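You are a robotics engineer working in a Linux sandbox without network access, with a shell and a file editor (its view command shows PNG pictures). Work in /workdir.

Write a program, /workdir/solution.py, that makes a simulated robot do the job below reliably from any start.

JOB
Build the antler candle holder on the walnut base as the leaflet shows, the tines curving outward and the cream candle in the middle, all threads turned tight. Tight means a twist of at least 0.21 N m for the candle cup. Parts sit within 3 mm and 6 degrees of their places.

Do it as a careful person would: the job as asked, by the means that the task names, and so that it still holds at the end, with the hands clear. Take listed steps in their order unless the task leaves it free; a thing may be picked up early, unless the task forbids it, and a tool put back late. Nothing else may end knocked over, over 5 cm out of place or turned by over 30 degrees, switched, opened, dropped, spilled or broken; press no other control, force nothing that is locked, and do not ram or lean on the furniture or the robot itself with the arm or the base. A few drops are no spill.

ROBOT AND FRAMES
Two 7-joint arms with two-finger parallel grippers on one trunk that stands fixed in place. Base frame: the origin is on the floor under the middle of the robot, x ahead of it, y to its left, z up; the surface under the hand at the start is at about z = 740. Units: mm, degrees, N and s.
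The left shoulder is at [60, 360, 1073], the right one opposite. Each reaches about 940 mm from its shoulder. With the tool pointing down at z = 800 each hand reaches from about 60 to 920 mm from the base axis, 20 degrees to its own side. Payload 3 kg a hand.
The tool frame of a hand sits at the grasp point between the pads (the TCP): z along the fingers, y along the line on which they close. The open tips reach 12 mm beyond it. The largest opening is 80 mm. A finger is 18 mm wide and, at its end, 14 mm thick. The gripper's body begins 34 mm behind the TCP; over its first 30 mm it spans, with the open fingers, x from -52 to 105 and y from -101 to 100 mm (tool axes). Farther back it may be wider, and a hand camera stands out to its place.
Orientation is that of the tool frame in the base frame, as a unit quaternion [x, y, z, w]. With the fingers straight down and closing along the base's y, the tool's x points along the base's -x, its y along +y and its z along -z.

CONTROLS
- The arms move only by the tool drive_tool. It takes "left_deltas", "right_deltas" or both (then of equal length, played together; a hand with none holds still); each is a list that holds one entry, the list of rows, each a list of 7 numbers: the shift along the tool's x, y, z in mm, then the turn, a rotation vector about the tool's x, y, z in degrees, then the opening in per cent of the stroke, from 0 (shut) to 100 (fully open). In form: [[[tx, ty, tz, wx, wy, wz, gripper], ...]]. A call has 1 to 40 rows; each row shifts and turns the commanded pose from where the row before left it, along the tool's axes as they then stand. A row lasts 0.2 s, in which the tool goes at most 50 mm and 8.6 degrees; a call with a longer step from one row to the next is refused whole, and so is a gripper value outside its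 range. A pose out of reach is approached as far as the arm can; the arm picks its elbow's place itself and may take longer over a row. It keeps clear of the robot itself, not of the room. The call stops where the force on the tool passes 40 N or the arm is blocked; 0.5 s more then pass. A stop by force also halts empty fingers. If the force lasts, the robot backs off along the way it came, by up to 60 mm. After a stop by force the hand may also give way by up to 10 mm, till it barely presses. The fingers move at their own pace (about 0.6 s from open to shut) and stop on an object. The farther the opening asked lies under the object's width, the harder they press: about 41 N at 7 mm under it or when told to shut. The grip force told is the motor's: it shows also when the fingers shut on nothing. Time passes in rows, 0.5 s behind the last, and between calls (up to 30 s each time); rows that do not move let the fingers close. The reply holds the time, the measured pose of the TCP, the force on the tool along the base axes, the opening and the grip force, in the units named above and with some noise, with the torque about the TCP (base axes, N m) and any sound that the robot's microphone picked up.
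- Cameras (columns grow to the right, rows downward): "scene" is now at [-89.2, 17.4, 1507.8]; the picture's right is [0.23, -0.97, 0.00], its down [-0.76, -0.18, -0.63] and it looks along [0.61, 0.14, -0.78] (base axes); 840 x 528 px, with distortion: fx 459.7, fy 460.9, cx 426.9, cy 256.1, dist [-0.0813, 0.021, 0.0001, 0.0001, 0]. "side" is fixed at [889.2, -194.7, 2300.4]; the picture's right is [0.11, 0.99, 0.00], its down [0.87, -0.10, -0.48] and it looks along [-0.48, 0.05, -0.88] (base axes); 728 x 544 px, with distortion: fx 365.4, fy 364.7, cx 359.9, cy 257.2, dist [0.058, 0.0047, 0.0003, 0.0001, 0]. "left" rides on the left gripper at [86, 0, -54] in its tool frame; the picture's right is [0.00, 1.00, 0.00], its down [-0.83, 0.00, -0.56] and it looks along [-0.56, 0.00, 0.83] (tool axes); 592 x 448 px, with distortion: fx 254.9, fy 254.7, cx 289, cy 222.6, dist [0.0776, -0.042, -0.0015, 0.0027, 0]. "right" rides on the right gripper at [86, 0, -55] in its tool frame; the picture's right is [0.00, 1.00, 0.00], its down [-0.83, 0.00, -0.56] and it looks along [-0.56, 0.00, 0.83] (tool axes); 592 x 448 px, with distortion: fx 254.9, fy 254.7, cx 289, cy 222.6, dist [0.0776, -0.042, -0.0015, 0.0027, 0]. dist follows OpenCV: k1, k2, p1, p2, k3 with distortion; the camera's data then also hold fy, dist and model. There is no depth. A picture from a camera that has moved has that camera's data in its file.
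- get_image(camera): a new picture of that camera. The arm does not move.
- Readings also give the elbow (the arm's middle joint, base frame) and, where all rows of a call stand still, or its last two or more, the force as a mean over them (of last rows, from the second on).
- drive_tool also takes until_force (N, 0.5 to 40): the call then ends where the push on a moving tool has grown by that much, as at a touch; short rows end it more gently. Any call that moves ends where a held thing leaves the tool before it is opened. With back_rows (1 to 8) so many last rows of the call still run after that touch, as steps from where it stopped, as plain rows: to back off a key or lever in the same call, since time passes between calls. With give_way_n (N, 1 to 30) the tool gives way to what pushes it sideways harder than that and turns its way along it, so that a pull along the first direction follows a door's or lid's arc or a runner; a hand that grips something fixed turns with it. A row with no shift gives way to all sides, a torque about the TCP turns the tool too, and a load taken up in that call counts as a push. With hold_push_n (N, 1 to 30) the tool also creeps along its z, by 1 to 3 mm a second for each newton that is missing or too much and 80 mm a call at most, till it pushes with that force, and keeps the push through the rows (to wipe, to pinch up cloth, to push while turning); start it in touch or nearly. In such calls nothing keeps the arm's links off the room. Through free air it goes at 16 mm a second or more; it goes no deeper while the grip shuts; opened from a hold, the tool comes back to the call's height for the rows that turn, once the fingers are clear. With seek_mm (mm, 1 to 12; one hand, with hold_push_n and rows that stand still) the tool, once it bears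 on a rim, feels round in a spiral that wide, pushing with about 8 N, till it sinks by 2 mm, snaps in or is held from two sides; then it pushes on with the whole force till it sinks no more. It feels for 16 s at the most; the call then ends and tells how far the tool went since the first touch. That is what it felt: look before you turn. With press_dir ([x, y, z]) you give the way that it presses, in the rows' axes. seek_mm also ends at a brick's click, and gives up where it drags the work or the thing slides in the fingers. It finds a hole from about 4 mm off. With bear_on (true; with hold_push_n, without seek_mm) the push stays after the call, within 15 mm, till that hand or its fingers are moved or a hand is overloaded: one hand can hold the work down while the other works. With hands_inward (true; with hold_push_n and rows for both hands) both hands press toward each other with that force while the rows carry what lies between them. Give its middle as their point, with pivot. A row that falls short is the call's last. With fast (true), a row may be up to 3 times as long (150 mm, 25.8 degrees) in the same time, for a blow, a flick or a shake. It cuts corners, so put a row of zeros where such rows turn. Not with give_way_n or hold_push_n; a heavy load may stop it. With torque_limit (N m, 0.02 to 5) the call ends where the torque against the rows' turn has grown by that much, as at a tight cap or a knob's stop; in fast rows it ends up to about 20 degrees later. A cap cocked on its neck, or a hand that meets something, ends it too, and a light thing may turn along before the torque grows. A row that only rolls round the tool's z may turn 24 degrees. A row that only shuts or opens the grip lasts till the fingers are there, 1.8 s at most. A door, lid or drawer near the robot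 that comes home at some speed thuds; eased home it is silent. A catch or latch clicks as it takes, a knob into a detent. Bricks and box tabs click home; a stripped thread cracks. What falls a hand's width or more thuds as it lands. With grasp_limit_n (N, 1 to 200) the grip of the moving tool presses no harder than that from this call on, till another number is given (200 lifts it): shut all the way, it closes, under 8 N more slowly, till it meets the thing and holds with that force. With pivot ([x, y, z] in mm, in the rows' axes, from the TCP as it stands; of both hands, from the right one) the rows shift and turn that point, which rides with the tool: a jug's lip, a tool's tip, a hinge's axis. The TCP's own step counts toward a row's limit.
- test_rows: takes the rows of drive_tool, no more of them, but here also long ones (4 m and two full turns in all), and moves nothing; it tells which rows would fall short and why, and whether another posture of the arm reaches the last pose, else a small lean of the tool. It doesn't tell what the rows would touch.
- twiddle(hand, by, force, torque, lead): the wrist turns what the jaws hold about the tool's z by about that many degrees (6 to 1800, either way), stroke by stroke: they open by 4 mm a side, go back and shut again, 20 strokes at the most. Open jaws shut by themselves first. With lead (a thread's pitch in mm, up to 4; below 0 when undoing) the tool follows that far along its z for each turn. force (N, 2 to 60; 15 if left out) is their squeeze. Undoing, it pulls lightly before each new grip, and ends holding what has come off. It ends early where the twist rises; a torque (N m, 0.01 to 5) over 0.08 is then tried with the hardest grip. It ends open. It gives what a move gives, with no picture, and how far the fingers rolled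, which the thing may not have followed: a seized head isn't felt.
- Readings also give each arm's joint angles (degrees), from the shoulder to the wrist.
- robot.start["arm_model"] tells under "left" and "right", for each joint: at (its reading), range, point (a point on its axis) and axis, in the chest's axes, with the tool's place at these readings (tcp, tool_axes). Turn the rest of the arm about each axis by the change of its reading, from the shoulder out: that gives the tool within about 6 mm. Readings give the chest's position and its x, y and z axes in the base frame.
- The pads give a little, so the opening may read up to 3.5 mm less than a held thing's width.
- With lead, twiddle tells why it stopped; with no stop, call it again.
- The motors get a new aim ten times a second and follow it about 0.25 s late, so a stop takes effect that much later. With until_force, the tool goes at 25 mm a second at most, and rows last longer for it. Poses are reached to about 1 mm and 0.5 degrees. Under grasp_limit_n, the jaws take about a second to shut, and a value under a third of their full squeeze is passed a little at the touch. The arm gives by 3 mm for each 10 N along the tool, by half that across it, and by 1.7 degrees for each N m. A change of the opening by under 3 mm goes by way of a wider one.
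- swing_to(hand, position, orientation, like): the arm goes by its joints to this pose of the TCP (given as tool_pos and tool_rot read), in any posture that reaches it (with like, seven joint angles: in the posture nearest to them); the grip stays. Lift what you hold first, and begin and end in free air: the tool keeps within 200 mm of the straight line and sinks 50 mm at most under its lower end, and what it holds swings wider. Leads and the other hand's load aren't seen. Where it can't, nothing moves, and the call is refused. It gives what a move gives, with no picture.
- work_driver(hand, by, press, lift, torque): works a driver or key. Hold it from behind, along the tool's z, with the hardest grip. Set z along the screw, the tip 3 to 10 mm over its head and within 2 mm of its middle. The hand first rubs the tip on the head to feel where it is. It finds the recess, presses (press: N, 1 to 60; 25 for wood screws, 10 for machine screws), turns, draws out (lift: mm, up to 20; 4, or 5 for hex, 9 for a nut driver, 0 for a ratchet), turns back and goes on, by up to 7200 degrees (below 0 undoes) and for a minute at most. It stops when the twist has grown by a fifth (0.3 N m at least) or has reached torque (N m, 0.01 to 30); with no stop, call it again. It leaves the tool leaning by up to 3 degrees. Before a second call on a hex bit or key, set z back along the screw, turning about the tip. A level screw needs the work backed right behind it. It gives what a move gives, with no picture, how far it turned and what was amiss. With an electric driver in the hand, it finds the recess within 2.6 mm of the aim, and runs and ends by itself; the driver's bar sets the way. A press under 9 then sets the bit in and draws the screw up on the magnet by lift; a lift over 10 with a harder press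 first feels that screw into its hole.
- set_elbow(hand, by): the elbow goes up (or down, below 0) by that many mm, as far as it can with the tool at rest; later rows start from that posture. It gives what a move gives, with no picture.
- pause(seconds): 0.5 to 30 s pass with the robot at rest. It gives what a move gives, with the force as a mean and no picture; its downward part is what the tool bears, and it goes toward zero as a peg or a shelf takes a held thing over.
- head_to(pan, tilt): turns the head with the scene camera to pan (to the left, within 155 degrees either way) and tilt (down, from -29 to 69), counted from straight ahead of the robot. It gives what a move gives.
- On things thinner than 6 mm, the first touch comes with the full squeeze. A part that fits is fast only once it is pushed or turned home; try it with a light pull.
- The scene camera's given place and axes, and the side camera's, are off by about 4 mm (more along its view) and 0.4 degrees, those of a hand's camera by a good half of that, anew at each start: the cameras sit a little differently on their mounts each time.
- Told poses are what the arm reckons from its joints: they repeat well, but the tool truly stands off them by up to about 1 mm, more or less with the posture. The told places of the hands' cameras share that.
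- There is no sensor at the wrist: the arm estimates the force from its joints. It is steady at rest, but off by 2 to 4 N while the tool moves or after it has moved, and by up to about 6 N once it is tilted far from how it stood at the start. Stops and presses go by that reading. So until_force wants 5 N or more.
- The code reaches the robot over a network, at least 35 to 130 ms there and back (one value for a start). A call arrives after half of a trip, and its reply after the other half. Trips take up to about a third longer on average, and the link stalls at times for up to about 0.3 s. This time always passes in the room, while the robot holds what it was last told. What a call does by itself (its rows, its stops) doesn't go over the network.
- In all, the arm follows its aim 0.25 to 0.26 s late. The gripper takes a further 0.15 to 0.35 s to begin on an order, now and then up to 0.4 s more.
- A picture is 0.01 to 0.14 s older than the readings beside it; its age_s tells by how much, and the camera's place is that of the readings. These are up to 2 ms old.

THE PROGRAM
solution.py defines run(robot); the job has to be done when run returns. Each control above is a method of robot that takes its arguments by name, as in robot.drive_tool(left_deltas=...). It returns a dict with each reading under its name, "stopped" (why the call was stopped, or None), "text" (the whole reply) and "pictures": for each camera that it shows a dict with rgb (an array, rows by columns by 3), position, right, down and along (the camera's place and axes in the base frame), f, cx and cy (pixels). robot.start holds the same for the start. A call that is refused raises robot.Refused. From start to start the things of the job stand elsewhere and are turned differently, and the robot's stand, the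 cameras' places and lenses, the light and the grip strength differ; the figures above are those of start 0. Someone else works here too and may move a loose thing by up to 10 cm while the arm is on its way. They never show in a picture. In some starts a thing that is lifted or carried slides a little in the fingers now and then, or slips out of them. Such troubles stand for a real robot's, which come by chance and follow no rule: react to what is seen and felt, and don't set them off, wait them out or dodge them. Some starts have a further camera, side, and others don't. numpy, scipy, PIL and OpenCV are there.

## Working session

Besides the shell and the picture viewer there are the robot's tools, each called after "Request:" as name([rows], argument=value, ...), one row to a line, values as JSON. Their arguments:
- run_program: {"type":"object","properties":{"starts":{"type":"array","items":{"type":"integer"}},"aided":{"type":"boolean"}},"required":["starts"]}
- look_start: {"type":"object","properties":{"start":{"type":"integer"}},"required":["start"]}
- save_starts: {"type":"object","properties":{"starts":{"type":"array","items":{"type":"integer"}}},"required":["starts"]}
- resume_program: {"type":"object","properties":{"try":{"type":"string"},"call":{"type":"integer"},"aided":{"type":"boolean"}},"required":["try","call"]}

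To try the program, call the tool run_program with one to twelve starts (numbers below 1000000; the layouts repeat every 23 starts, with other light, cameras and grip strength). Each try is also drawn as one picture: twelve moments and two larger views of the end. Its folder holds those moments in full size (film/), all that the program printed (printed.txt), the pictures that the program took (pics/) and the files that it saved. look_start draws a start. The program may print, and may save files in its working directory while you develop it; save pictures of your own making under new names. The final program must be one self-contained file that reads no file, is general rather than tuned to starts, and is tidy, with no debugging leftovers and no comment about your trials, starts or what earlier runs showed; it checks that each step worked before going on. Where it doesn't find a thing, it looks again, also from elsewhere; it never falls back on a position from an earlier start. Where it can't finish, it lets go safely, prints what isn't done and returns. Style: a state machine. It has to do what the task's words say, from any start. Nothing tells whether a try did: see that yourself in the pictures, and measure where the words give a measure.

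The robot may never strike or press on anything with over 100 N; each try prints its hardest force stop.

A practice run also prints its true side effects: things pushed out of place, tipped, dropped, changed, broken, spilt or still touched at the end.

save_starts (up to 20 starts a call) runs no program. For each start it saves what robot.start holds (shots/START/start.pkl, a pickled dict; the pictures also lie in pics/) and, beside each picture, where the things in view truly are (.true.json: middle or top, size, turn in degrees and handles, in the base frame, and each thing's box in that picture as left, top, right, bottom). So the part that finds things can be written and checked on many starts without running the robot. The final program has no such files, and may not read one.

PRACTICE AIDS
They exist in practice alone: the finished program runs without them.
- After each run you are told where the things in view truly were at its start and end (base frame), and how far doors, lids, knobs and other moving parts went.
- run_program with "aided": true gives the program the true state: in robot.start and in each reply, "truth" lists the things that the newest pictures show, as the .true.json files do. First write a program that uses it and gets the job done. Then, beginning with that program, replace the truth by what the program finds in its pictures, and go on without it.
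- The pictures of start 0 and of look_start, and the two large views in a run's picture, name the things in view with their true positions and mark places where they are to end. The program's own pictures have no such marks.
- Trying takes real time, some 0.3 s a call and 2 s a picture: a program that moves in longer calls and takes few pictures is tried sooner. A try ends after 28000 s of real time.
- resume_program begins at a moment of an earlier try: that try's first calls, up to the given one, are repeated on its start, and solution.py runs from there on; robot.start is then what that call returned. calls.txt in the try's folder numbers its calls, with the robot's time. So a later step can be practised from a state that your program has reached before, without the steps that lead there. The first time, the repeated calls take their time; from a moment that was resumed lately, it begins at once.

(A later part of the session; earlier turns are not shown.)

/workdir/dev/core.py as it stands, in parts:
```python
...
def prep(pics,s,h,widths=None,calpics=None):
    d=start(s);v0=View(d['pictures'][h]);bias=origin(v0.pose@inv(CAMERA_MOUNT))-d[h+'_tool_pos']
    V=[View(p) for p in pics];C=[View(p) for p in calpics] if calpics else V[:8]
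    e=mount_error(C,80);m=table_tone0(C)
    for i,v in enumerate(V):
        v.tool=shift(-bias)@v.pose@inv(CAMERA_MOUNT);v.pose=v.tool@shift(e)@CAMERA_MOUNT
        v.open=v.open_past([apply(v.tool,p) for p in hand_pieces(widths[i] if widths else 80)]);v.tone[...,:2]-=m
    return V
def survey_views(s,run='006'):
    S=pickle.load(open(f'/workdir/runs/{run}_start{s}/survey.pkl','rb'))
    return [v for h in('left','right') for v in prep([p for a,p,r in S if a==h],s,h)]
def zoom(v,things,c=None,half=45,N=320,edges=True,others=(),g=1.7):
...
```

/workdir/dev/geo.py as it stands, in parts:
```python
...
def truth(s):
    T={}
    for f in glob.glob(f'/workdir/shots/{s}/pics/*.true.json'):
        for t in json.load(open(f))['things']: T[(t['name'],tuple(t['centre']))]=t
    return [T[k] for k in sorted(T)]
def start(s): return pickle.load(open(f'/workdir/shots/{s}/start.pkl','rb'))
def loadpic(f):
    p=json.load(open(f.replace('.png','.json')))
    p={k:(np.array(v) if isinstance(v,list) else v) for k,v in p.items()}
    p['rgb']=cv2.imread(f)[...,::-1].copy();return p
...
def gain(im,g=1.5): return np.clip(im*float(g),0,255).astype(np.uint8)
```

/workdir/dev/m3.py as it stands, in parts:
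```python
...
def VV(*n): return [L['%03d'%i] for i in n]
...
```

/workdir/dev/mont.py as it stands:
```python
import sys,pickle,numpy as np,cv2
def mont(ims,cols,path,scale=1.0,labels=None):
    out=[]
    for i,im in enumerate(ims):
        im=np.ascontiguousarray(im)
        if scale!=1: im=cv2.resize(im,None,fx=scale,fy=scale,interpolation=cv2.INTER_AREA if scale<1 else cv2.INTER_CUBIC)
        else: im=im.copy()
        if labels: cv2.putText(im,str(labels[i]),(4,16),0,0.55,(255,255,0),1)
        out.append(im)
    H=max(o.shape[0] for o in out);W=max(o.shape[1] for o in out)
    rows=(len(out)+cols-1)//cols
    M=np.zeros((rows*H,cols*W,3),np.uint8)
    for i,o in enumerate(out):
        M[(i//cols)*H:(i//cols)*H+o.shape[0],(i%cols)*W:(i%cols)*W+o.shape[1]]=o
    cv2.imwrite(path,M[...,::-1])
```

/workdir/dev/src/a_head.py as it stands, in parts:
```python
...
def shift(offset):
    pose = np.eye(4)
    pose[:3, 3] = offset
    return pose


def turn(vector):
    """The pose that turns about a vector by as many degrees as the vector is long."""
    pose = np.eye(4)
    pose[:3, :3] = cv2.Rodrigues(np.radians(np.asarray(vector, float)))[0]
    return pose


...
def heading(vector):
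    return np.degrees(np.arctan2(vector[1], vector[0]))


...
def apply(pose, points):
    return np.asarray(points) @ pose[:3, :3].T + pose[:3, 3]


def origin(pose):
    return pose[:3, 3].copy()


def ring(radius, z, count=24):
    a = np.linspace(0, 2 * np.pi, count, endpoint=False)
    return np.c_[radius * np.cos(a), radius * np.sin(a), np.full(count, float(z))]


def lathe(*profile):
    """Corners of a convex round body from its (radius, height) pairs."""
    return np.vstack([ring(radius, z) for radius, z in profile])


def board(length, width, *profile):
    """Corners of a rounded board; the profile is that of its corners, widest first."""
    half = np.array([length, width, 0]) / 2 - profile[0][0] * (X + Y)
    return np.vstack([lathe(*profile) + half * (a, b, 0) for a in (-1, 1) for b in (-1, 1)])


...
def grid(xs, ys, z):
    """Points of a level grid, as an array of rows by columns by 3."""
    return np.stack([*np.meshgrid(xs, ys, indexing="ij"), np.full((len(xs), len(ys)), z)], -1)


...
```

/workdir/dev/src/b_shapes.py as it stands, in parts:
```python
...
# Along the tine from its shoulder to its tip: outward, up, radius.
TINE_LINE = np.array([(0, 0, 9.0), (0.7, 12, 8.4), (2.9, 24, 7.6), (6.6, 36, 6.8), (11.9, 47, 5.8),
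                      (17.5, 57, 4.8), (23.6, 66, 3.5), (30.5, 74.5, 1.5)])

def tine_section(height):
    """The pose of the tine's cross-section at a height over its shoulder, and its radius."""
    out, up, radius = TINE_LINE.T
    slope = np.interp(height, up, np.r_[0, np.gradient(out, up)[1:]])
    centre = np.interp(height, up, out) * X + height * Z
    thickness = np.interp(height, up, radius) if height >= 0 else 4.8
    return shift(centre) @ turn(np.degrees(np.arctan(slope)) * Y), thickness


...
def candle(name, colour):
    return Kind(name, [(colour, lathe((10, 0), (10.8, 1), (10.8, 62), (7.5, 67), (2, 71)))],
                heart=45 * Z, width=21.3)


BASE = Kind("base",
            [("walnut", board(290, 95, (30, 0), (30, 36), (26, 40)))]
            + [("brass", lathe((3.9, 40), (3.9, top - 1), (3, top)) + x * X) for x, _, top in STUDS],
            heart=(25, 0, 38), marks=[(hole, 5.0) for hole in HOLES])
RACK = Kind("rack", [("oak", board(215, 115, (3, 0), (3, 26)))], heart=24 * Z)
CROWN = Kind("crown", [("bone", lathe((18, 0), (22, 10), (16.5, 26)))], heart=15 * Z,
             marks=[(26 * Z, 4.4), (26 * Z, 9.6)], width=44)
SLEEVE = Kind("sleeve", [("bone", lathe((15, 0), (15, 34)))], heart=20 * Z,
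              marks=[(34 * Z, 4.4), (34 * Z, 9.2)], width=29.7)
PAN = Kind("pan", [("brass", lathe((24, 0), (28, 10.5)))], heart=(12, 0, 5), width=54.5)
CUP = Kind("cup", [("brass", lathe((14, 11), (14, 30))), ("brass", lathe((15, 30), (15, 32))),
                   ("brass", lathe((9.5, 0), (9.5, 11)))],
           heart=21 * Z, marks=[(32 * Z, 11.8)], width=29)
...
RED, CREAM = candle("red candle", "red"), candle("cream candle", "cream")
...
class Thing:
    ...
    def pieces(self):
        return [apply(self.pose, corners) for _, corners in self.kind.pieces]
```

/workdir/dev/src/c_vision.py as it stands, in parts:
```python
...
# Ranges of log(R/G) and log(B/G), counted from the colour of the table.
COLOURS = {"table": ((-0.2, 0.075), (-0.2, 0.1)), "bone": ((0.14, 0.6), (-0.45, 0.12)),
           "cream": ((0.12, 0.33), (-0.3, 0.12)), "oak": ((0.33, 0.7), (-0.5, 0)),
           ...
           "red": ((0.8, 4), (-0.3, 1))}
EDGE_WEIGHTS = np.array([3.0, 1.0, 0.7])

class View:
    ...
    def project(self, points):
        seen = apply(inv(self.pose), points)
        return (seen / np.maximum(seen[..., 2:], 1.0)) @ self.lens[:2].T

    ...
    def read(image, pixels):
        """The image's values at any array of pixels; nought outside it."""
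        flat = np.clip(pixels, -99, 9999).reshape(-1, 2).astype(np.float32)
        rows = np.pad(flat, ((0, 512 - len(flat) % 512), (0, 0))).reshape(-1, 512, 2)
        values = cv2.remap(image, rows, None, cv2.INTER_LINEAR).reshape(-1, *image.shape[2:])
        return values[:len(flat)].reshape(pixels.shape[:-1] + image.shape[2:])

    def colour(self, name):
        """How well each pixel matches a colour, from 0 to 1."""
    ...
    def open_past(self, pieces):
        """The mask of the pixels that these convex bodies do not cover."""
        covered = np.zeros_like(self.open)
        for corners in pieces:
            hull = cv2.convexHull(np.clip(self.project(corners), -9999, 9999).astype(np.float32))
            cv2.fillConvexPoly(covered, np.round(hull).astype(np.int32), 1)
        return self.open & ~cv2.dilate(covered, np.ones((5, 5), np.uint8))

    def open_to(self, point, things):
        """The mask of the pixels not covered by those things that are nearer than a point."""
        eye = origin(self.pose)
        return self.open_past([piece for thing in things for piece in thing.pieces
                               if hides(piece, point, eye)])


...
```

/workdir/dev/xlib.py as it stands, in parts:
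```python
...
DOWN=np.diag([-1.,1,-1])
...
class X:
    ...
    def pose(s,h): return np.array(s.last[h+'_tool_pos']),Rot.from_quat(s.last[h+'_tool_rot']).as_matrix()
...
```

View /workdir/v/a.png

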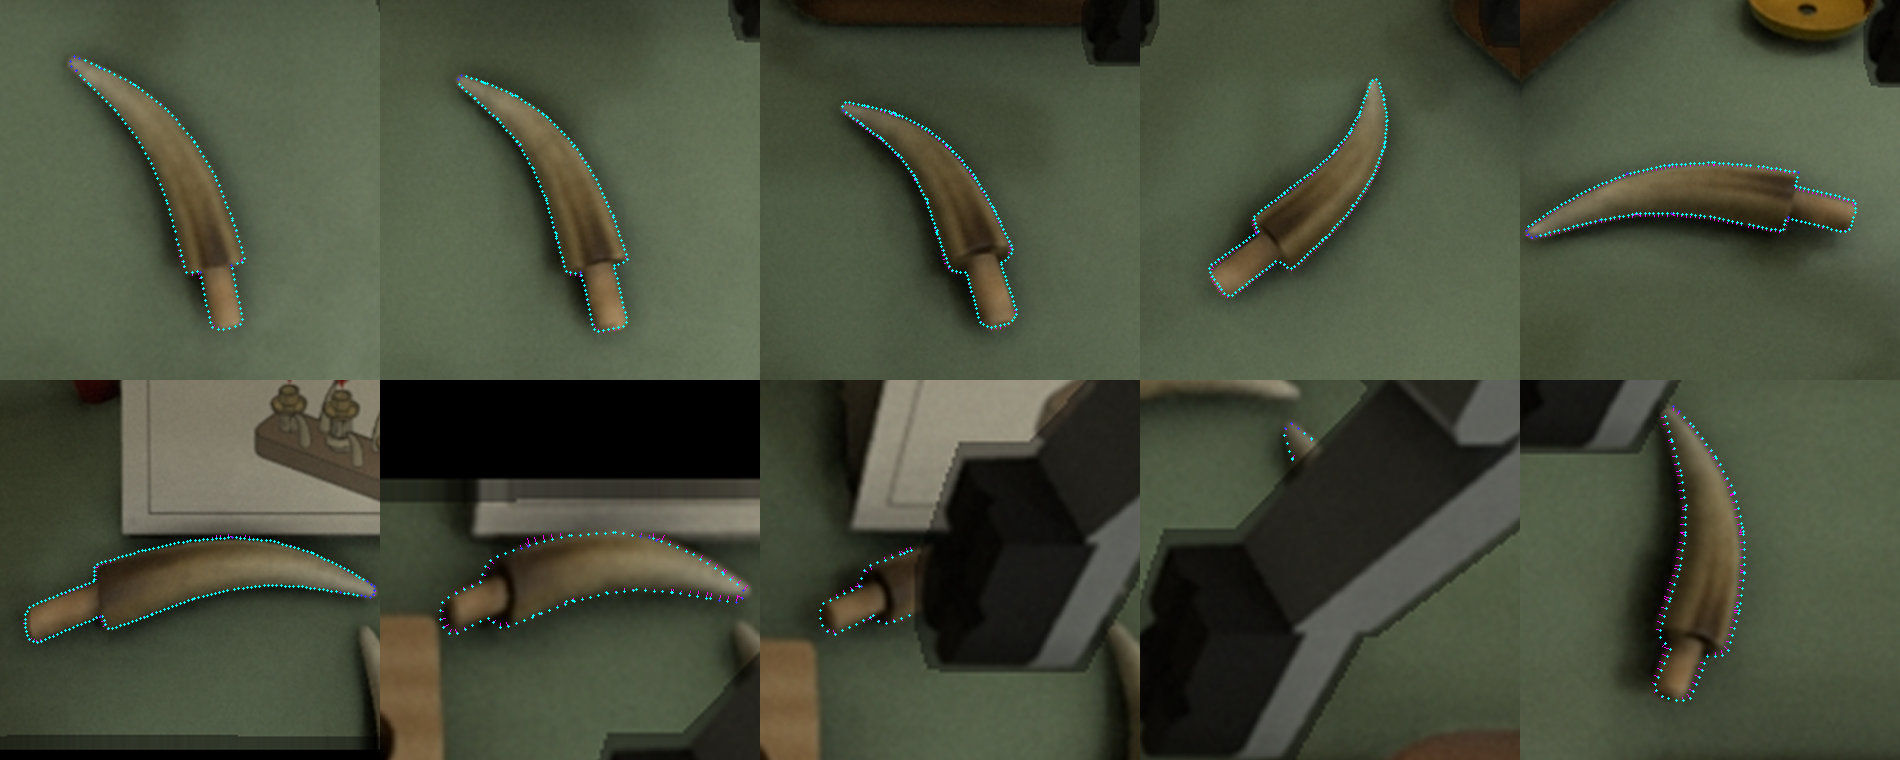

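```bash
cd /workdir/dev && python - <<'E'
import re
s=open('src/b_shapes.py').read()
a=s.index('TINE_LINE = ');b=s.index('\n\n\ndef tine_section')
s=s[:a]+'''TINE_LINE = np.array([(0, 0, 9.0), (0.6, 12, 8.8), (2.2, 24, 8.1), (5.4, 36, 7.3), (10.1, 47, 6.3),
                      (16.6, 57, 5.0), (24.2, 66, 3.4), (30.9, 73.4, 1.6)])'''+s[b:]
open('src/b_shapes.py','w').write(s)
E
cat > /tmp/a.py <<'E'
import sys;sys.path.insert(0,'/workdir/dev')
from m3 import *
ims=[]
def go(kind,p,V,half,yaw=0,lee=[5,5,2,0,0,0],show=None,c=None):
    t=Thing(kind,shift(p)@turn(yaw*Z));q=fit(t,V,lee,reach=8.);print(kind.name,round(q,2),origin(t.pose),heading(t.pose[:,0]).round(1))
    for v in V[:show]:
        u=Thing(kind,t.pose.copy());fit(u,[v],[2,2,0,0,0,0]);ims.append(zoom(v,[u],half=half,c=c))
    return t
t=go(BASE,[624,117,740],VV(27,29,31,34,36,38),160,-90,[5,5,2,0,0,3],1)
for v in VV(27,29,31,34,36,38,67,70):
    u=Thing(BASE,t.pose.copy());print('  ',round(fit(u,[v],[3,3,1,0,0,2]),2),origin(u.pose),heading(u.pose[:,0]).round(2))
ims+=[zoom(L['029'],[t],[624,220,790],65),zoom(L['031'],[t],[624,200,790],65),zoom(L['038'],[t],[624,30,790],65)]
go(RACK,[669,397,740],VV(78,83,81,85),130,0,[5,5,2,0,0,3],2)
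go(PAN,[498,71,740],VV(72,75,70),35,show=1);go(PAN,[540,-114,740],VV(106,97),35,show=1)
go(SLEEVE,[543,-212,740],VV(106,100,97),30,show=2);go(CROWN,[744,-187,740],VV(91,95),35)
go(CREAM,[599,370,745],VV(81,85,78),55,show=2);go(RED,[923,380,740],VV(81,18),55,show=1)
from geo import onz
v=L['058'];m=v.colour('brass')*v.open;m[:150]=0;m[:,:240]=0;m[:,350:]=0;c=ndimage.center_of_mass(m)[::-1];d=v.pose[:3,:3]@inv(v.lens)@np.r_[c,1];p=origin(v.pose)+d*(759-v.pose[2,3])/d[2]
go(CUP,[*p[:2],740],VV(58,60,63,56),28,show=3)
A=pickle.load(open('/workdir/runs/007_start46/pics.pkl','rb'))
for h in('right','left'):
  B=[a for a in A if a[0]==h];V=prep([a[1] for a in B],0,h,[a[2][h+'_gripper_width'] for a in B],[loadpic(f'/workdir/runs/007_start46/pics/000_{h}.png')])
  K=iter([(SLEEVE,24),(PAN,13.5),(CUP,24)] if h=='right' else [(RED,61)])
  for a,v in zip(B,V):
    if a[3]=='held': k,z=next(K)
    if a[3]=='held' or a[3]=='put' and k in(RED,CUP):
        t=Thing(k,v.tool@shift(z*Z)@DOWN);print(k.name,fit(t,[v],[2,.5,2,1,3,0],frame=v.tool),origin(inv(v.tool)@t.pose),t.axis*57.3);ims.append(zoom(v,[t],half=50 if k is RED else 35))
mont(ims,6,'/workdir/v/a.png')
B=pickle.load(open('/workdir/runs/009_start46/pics.pkl','rb'));h='right'
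V=prep([a[1] for a in B],0,h,[a[2][h+'_gripper_width'] for a in B],[loadpic(f'/workdir/runs/007_start46/pics/000_{h}.png')]);ims=[]
for v in V:
    t=Thing(CUP,shift([*origin(v.tool)[:2],819]));q=fit(t,[v],[.5,.5,4,0,0,0],reach=8.);print(round(q,2),origin(t.pose),origin(v.tool));ims.append(zoom(v,[t],half=40,N=240))
mont(ims,6,'/workdir/v/b.png')
E
python /tmp/a.py
```

```text
base 0.77 [624.09 116.59 740.63] -90.2
   0.94 [624.09 116.58 740.91] -90.22
   0.67 [623.48 116.07 740.73] -90.36
   0.86 [623.91 116.88 740.61] -90.18
   0.67 [624.55 116.18 741.31] -90.14
   0.88 [624.36 116.13 740.27] -90.18
   0.68 [624.59 116.77 741.32] -90.26
   0.6 [624.8  116.13 741.15] -90.15
   0.61 [625.   116.48 740.88] -90.37
rack 0.42 [667.48 401.05 740.44] -0.3
pan 0.91 [498.58  72.1  740.31] -0.0
pan 0.68 [ 543.05 -112.08  738.18] -0.0
sleeve 0.85 [ 542.99 -212.12  739.62] -0.0
crown 0.59 [ 743.62 -187.49  740.77] 0.0
cream candle 0.49 [598.89 369.85 753.67] -0.0
red candle 0.49 [925.07 379.25 742.99] -0.0
cup 0.29 [392.48 188.49 740.81] -0.0
sleeve 0.5816009270363085 [-0.29 -0.24 24.34] [ 1.35  0.59 57.28]
pan 0.5666205879082203 [-1.58  0.45 14.3 ] [-0.18 -0.48 57.3 ]
cup 0.7839038536256674 [-0.7   0.33 23.82] [ 0.38 -0.32 57.3 ]
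cup 0.5281522675728713 [ 0.51 -0.25 23.34] [ 0.62  0.39 57.29]
red candle 0.48426849251099746 [-10.13   0.24  60.35] [-7.95 -0.32 56.74]
red candle 0.4645902084609407 [-0.26  0.85 61.06] [ 2.84 -0.81 57.22]
0.38 [625.13  18.02 819.57] [624.97  18.26 844.65]
0.38 [623.4   17.63 819.14] [623.49  18.14 843.58]
0.38 [623.35  18.24 819.27] [623.32  18.34 843.71]
0.43 [623.14  18.91 818.64] [623.12  18.95 843.59]
0.48 [623.69  19.07 817.68] [623.69  19.13 843.6 ]
0.42 [623.07  19.63 816.91] [623.03  19.62 843.37]
0.41 [623.28  19.38 816.99] [623.23  19.37 843.12]
0.53 [623.23  19.7  816.78] [623.51  19.94 842.77]
0.34 [623.88  19.62 816.52] [624.    19.66 840.88]
0.61 [622.99  19.77 816.98] [622.76  19.98 842.83]
0.46 [624.57  18.57 816.28] [624.63  18.19 843.08]
0.57 [623.76  19.17 816.87] [623.7   18.84 843.28]
```

View /workdir/v/a.png

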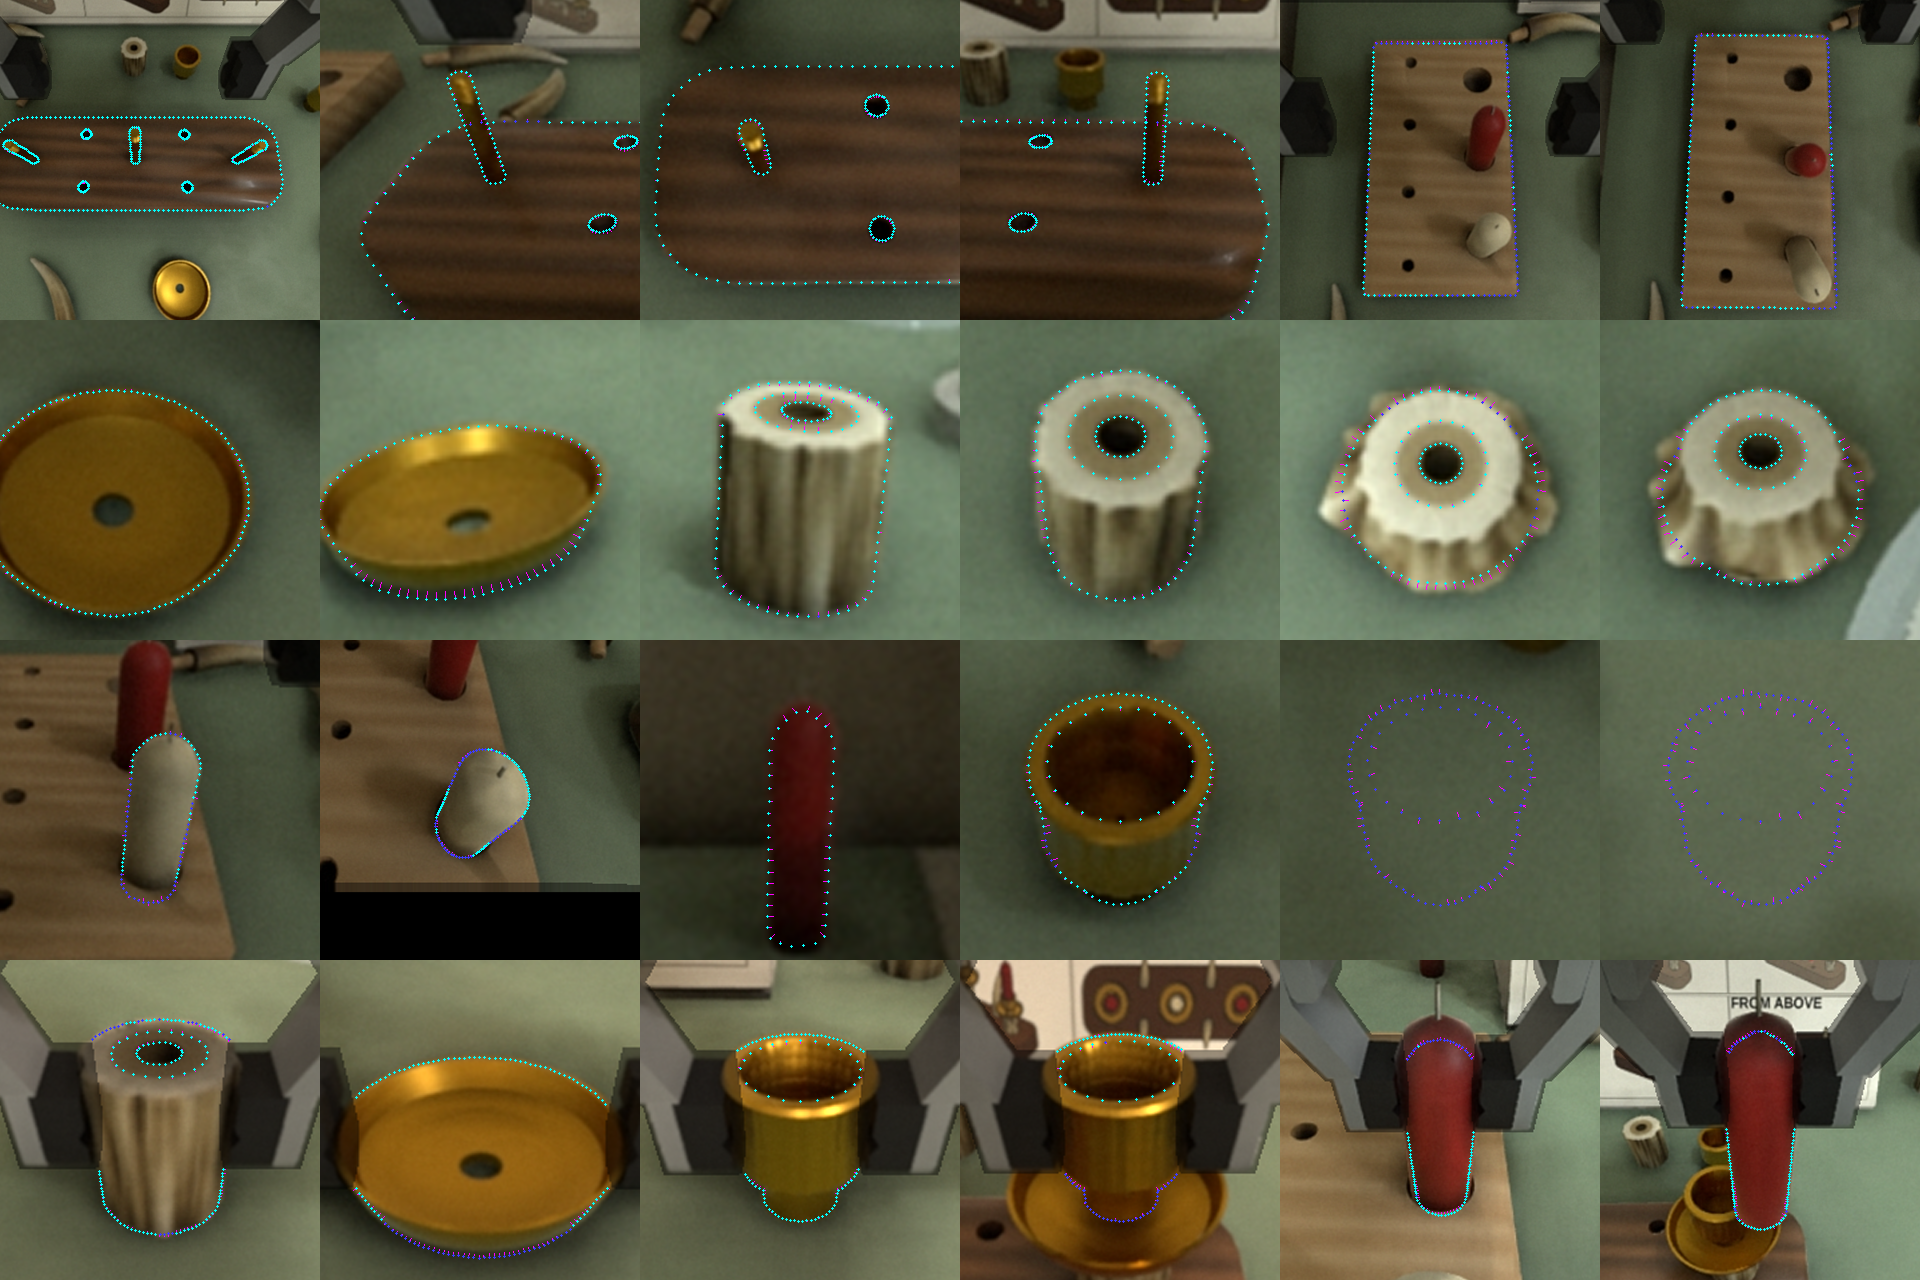

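```bash
cd /workdir/dev && python - <<'E'
s=open('src/b_shapes.py').read()
s=s.replace('(10.8, 62), (7.5, 67), (2, 71)','(10.8, 67), (7.5, 73), (2, 77)').replace('lathe((24, 0), (28, 10.5))','lathe((21, 0), (24.5, 3), (28, 10.5))').replace('(22, 10), (16.5, 26)','(23, 10), (16.5, 26)').replace('board(215, 115','board(216, 116')
open('src/b_shapes.py','w').write(s)
E
cat > /tmp/a.py <<'E'
import sys;sys.path.insert(0,'/workdir/dev')
from core import *
import matplotlib;matplotlib.use('Agg');import matplotlib.pyplot as plt
E
python /tmp/a.py 2>&1 | tail -1
cat > /tmp/a.py <<'E'
import sys;sys.path.insert(0,'/workdir/dev')
from core import *
KK={'antler sleeve':(SLEEVE,17),'candle':(RED,38.5),'candle cup':(CUP,16),'drip pan':(PAN,5),'knobbly antler crown':(CROWN,13),'walnut base':(BASE,57)}
D={}
def add(n,v,m):
    t=v.tone[m>0]
    if len(t)>10: D.setdefault(n,[]).append(t[np.random.randint(len(t),size=60)])
for s in range(40):
    d=start(s);T=[]
    for t in truth(s):
        if t['name'] in KK: k,z=KK[t['name']];T.append(Thing(k,shift(np.array(t['centre'])-z*Z)@turn(t['yaw']*Z)))
    for h in('left','right'):
        v=prep([d['pictures'][h]],s,h)[0]
        m=(v.tone[...,0]<.1)&(v.tone[...,1]>-.25);m[290:]=0;m=cv2.erode(m.astype(np.uint8),np.ones((5,5),np.uint8));add('table',v,m);add('table',v,m)
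        add('shade',v,m*(v.tone[...,2]<np.percentile(v.tone[m>0,2],3)))
        add('finger',v,1-cv2.dilate(v.open,np.ones((11,11),np.uint8))*1>(np.arange(448)[:,None]<290)+(abs(np.arange(592)-290)>250)*1)
        for t in T:
            if apply(inv(v.pose),t.heart)[2]<50: continue
            m=np.zeros_like(v.open);cv2.fillConvexPoly(m,cv2.convexHull(v.project(t.pieces[0][t.pieces[0][:,2]>-1]+(t.kind is RED)*np.outer(t.pieces[0][:,2]<760,22*Z)).astype(np.float32)).round().astype(np.int32),1)
            m=cv2.erode(m,np.ones((5,5),np.uint8))&v.open_to(t.heart,[o for o in T if o is not t]);n=t.kind.name
            if m.sum()>10 and t.kind is RED and np.median(v.tone[m>0,0])<.55:n='cream'
            add(n,v,m)
            if t.kind is RED and t.pose[2,3]>743:
                px=v.project(ring(19,766,60)+t.heart*[1,1,0]);ok=v.read(v.open_past([p for o in T for p in o.pieces]),px)>0
                if ok.any():D.setdefault('oak',[]).append(v.read(v.tone,px)[ok])
ims=[]
for n,t in D.items():
    md=np.array([np.median(x,0) for x in t]);t=np.vstack(t);print('%-10s'%n,len(md),'a',np.percentile(t[:,0],[1,10,50,90,99]),'b',np.percentile(t[:,1],[1,10,50,90,99]),'l',np.percentile(t[:,2],[1,50,99]))
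    H=np.histogram2d(-t[:,1],t[:,0],bins=[np.linspace(-.4,2,241),np.linspace(-.2,1.6,361)])[0];im=np.dstack([np.clip(np.log1p(H)*120,0,255)]*3).astype(np.uint8);im[40::50,:,0]=120;im[:,40::40,0]=120;ims.append(im)
mont(ims,4,'/workdir/v/a.png',1,list(D))
E
python /tmp/a.py
```

```text
ModuleNotFoundError: No module named 'matplotlib'
table      160 a [-0.03 -0.01 -0.    0.02  0.05] b [-0.08 -0.04  0.    0.03  0.13] l [3.74 4.34 4.73]
shade      80 a [-0.03 -0.01  0.01  0.04  0.06] b [-0.15 -0.1  -0.04  0.01  0.05] l [3.17 3.85 4.28]
finger     80 a [0.07 0.08 0.11 0.14 0.19] b [0.01 0.08 0.14 0.18 0.2 ] l [2.94 4.44 4.96]
sleeve     193 a [0.1  0.16 0.22 0.27 0.36] b [-0.49 -0.31 -0.13  0.04  0.08] l [2.76 4.   4.95]
cream      58 a [0.13 0.15 0.17 0.2  0.24] b [-0.12 -0.07 -0.02  0.02  0.12] l [3.76 4.49 4.94]
oak        147 a [0.29 0.3  0.33 0.36 0.38] b [-0.27 -0.22 -0.14 -0.11 -0.09] l [3.66 4.09 4.44]
red candle 134 a [0.65 1.02 1.24 1.36 1.46] b [-0.33 -0.19 -0.05  0.08  0.15] l [2.37 3.05 3.73]
cup        72 a [0.14 0.24 0.37 0.82 1.04] b [-1.66 -1.44 -1.08 -0.65  0.12] l [2.21 3.58 4.8 ]
pan        180 a [0.14 0.33 0.41 0.44 0.58] b [-1.59 -1.28 -1.07 -0.71 -0.21] l [3.44 4.15 5.1 ]
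crown      67 a [0.12 0.16 0.21 0.26 0.33] b [-0.39 -0.21 -0.07  0.06  0.08] l [2.97 4.36 4.97]
base       80 a [0.2  0.33 0.4  0.44 0.69] b [-0.92 -0.27 -0.13 -0.04  0.08] l [2.75 3.72 4.2 ]
```

View /workdir/v/a.png

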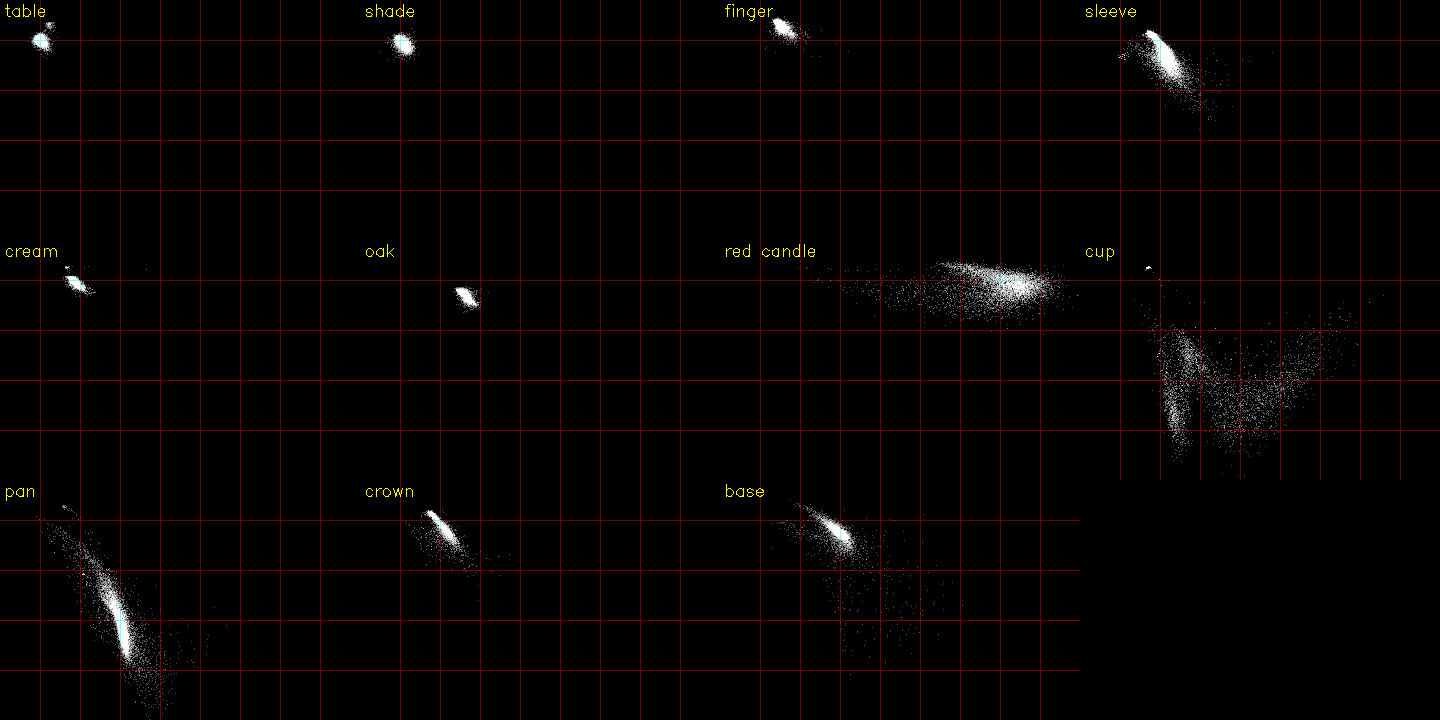

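```bash
cd /workdir/dev && python - <<'E'
s=open('src/c_vision.py').read()
a=s.index('COLOURS = ');b=s.index('EDGE_WEIGHTS')
s=s[:a]+'''COLOURS = {"table": ((-0.2, 0.075), (-0.25, 0.09)), "bone": ((0.11, 0.42), (-0.48, 0.13)),
           "cream": ((0.11, 0.26), (-0.2, 0.1)), "wood": ((0.24, 0.6), (-0.42, 0.1)),
           "brass": ((0.12, 2.0), (-4, -0.45)), "red": ((0.7, 4), (-0.42, 0.5))}
'''+s[b:]
open('src/c_vision.py','w').write(s)
s=open('src/b_shapes.py').read().replace('"walnut"','"wood"').replace('"oak"','"wood"');open('src/b_shapes.py','w').write(s)
E
cat > /tmp/a.py <<'E'
import sys;sys.path.insert(0,'/workdir/dev')
from core import *
ims=[];xs=np.arange(150,1150,4.);ys=np.arange(-700,900,4.)
for s in(0,4,7,8,20,21):
    V=survey_views(s);G=grid(xs,ys,TABLE);t0=time.time()
    green=np.max([v.read(v.colour('table')*v.open,v.project(G)) for v in V],0)>.6
    W=np.array([v.read(v.open,v.project(G))/norm((G-origin(v.pose))[...,:2],axis=-1) for v in V]);C=np.array([v.read(v.rgb,v.project(G)) for v in V]);im=np.take_along_axis(C,W.argmax(0)[None,...,None],0)[0]
    H=np.zeros(green.shape)
    for z in range(0,300,10):
        P=G+z*Z;free=np.max([v.read(v.colour('table')*v.open,v.project(P)) for v in V],0)>.6
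        ev=0
        for v in V:
            e=origin(v.pose);Q=e+(P-e)*(TABLE-e[2])/(TABLE+z-e[2]);ev=ev+v.read(v.open,v.project(P))*(Q[...,0]<815)*(Q[...,0]>290)*(Q[...,1]<530)*(Q[...,1]>-900)
        H[~free&(ev>=2)]=z
    print(time.time()-t0)
    h=cv2.applyColorMap((H*.85).astype(np.uint8),cv2.COLORMAP_JET)[...,::-1].copy();h[green&(H==0)]=(0,60,0)
    ims+=[gain(im,1.5)[::-1,::-1],h[::-1,::-1]]
mont(ims,4,'/workdir/v/a.png',1.2)
E
python /tmp/a.py
```

```text
3.7448086738586426
3.657567262649536
4.498953580856323
4.7161383628845215
4.1555328369140625
6.217185020446777
```

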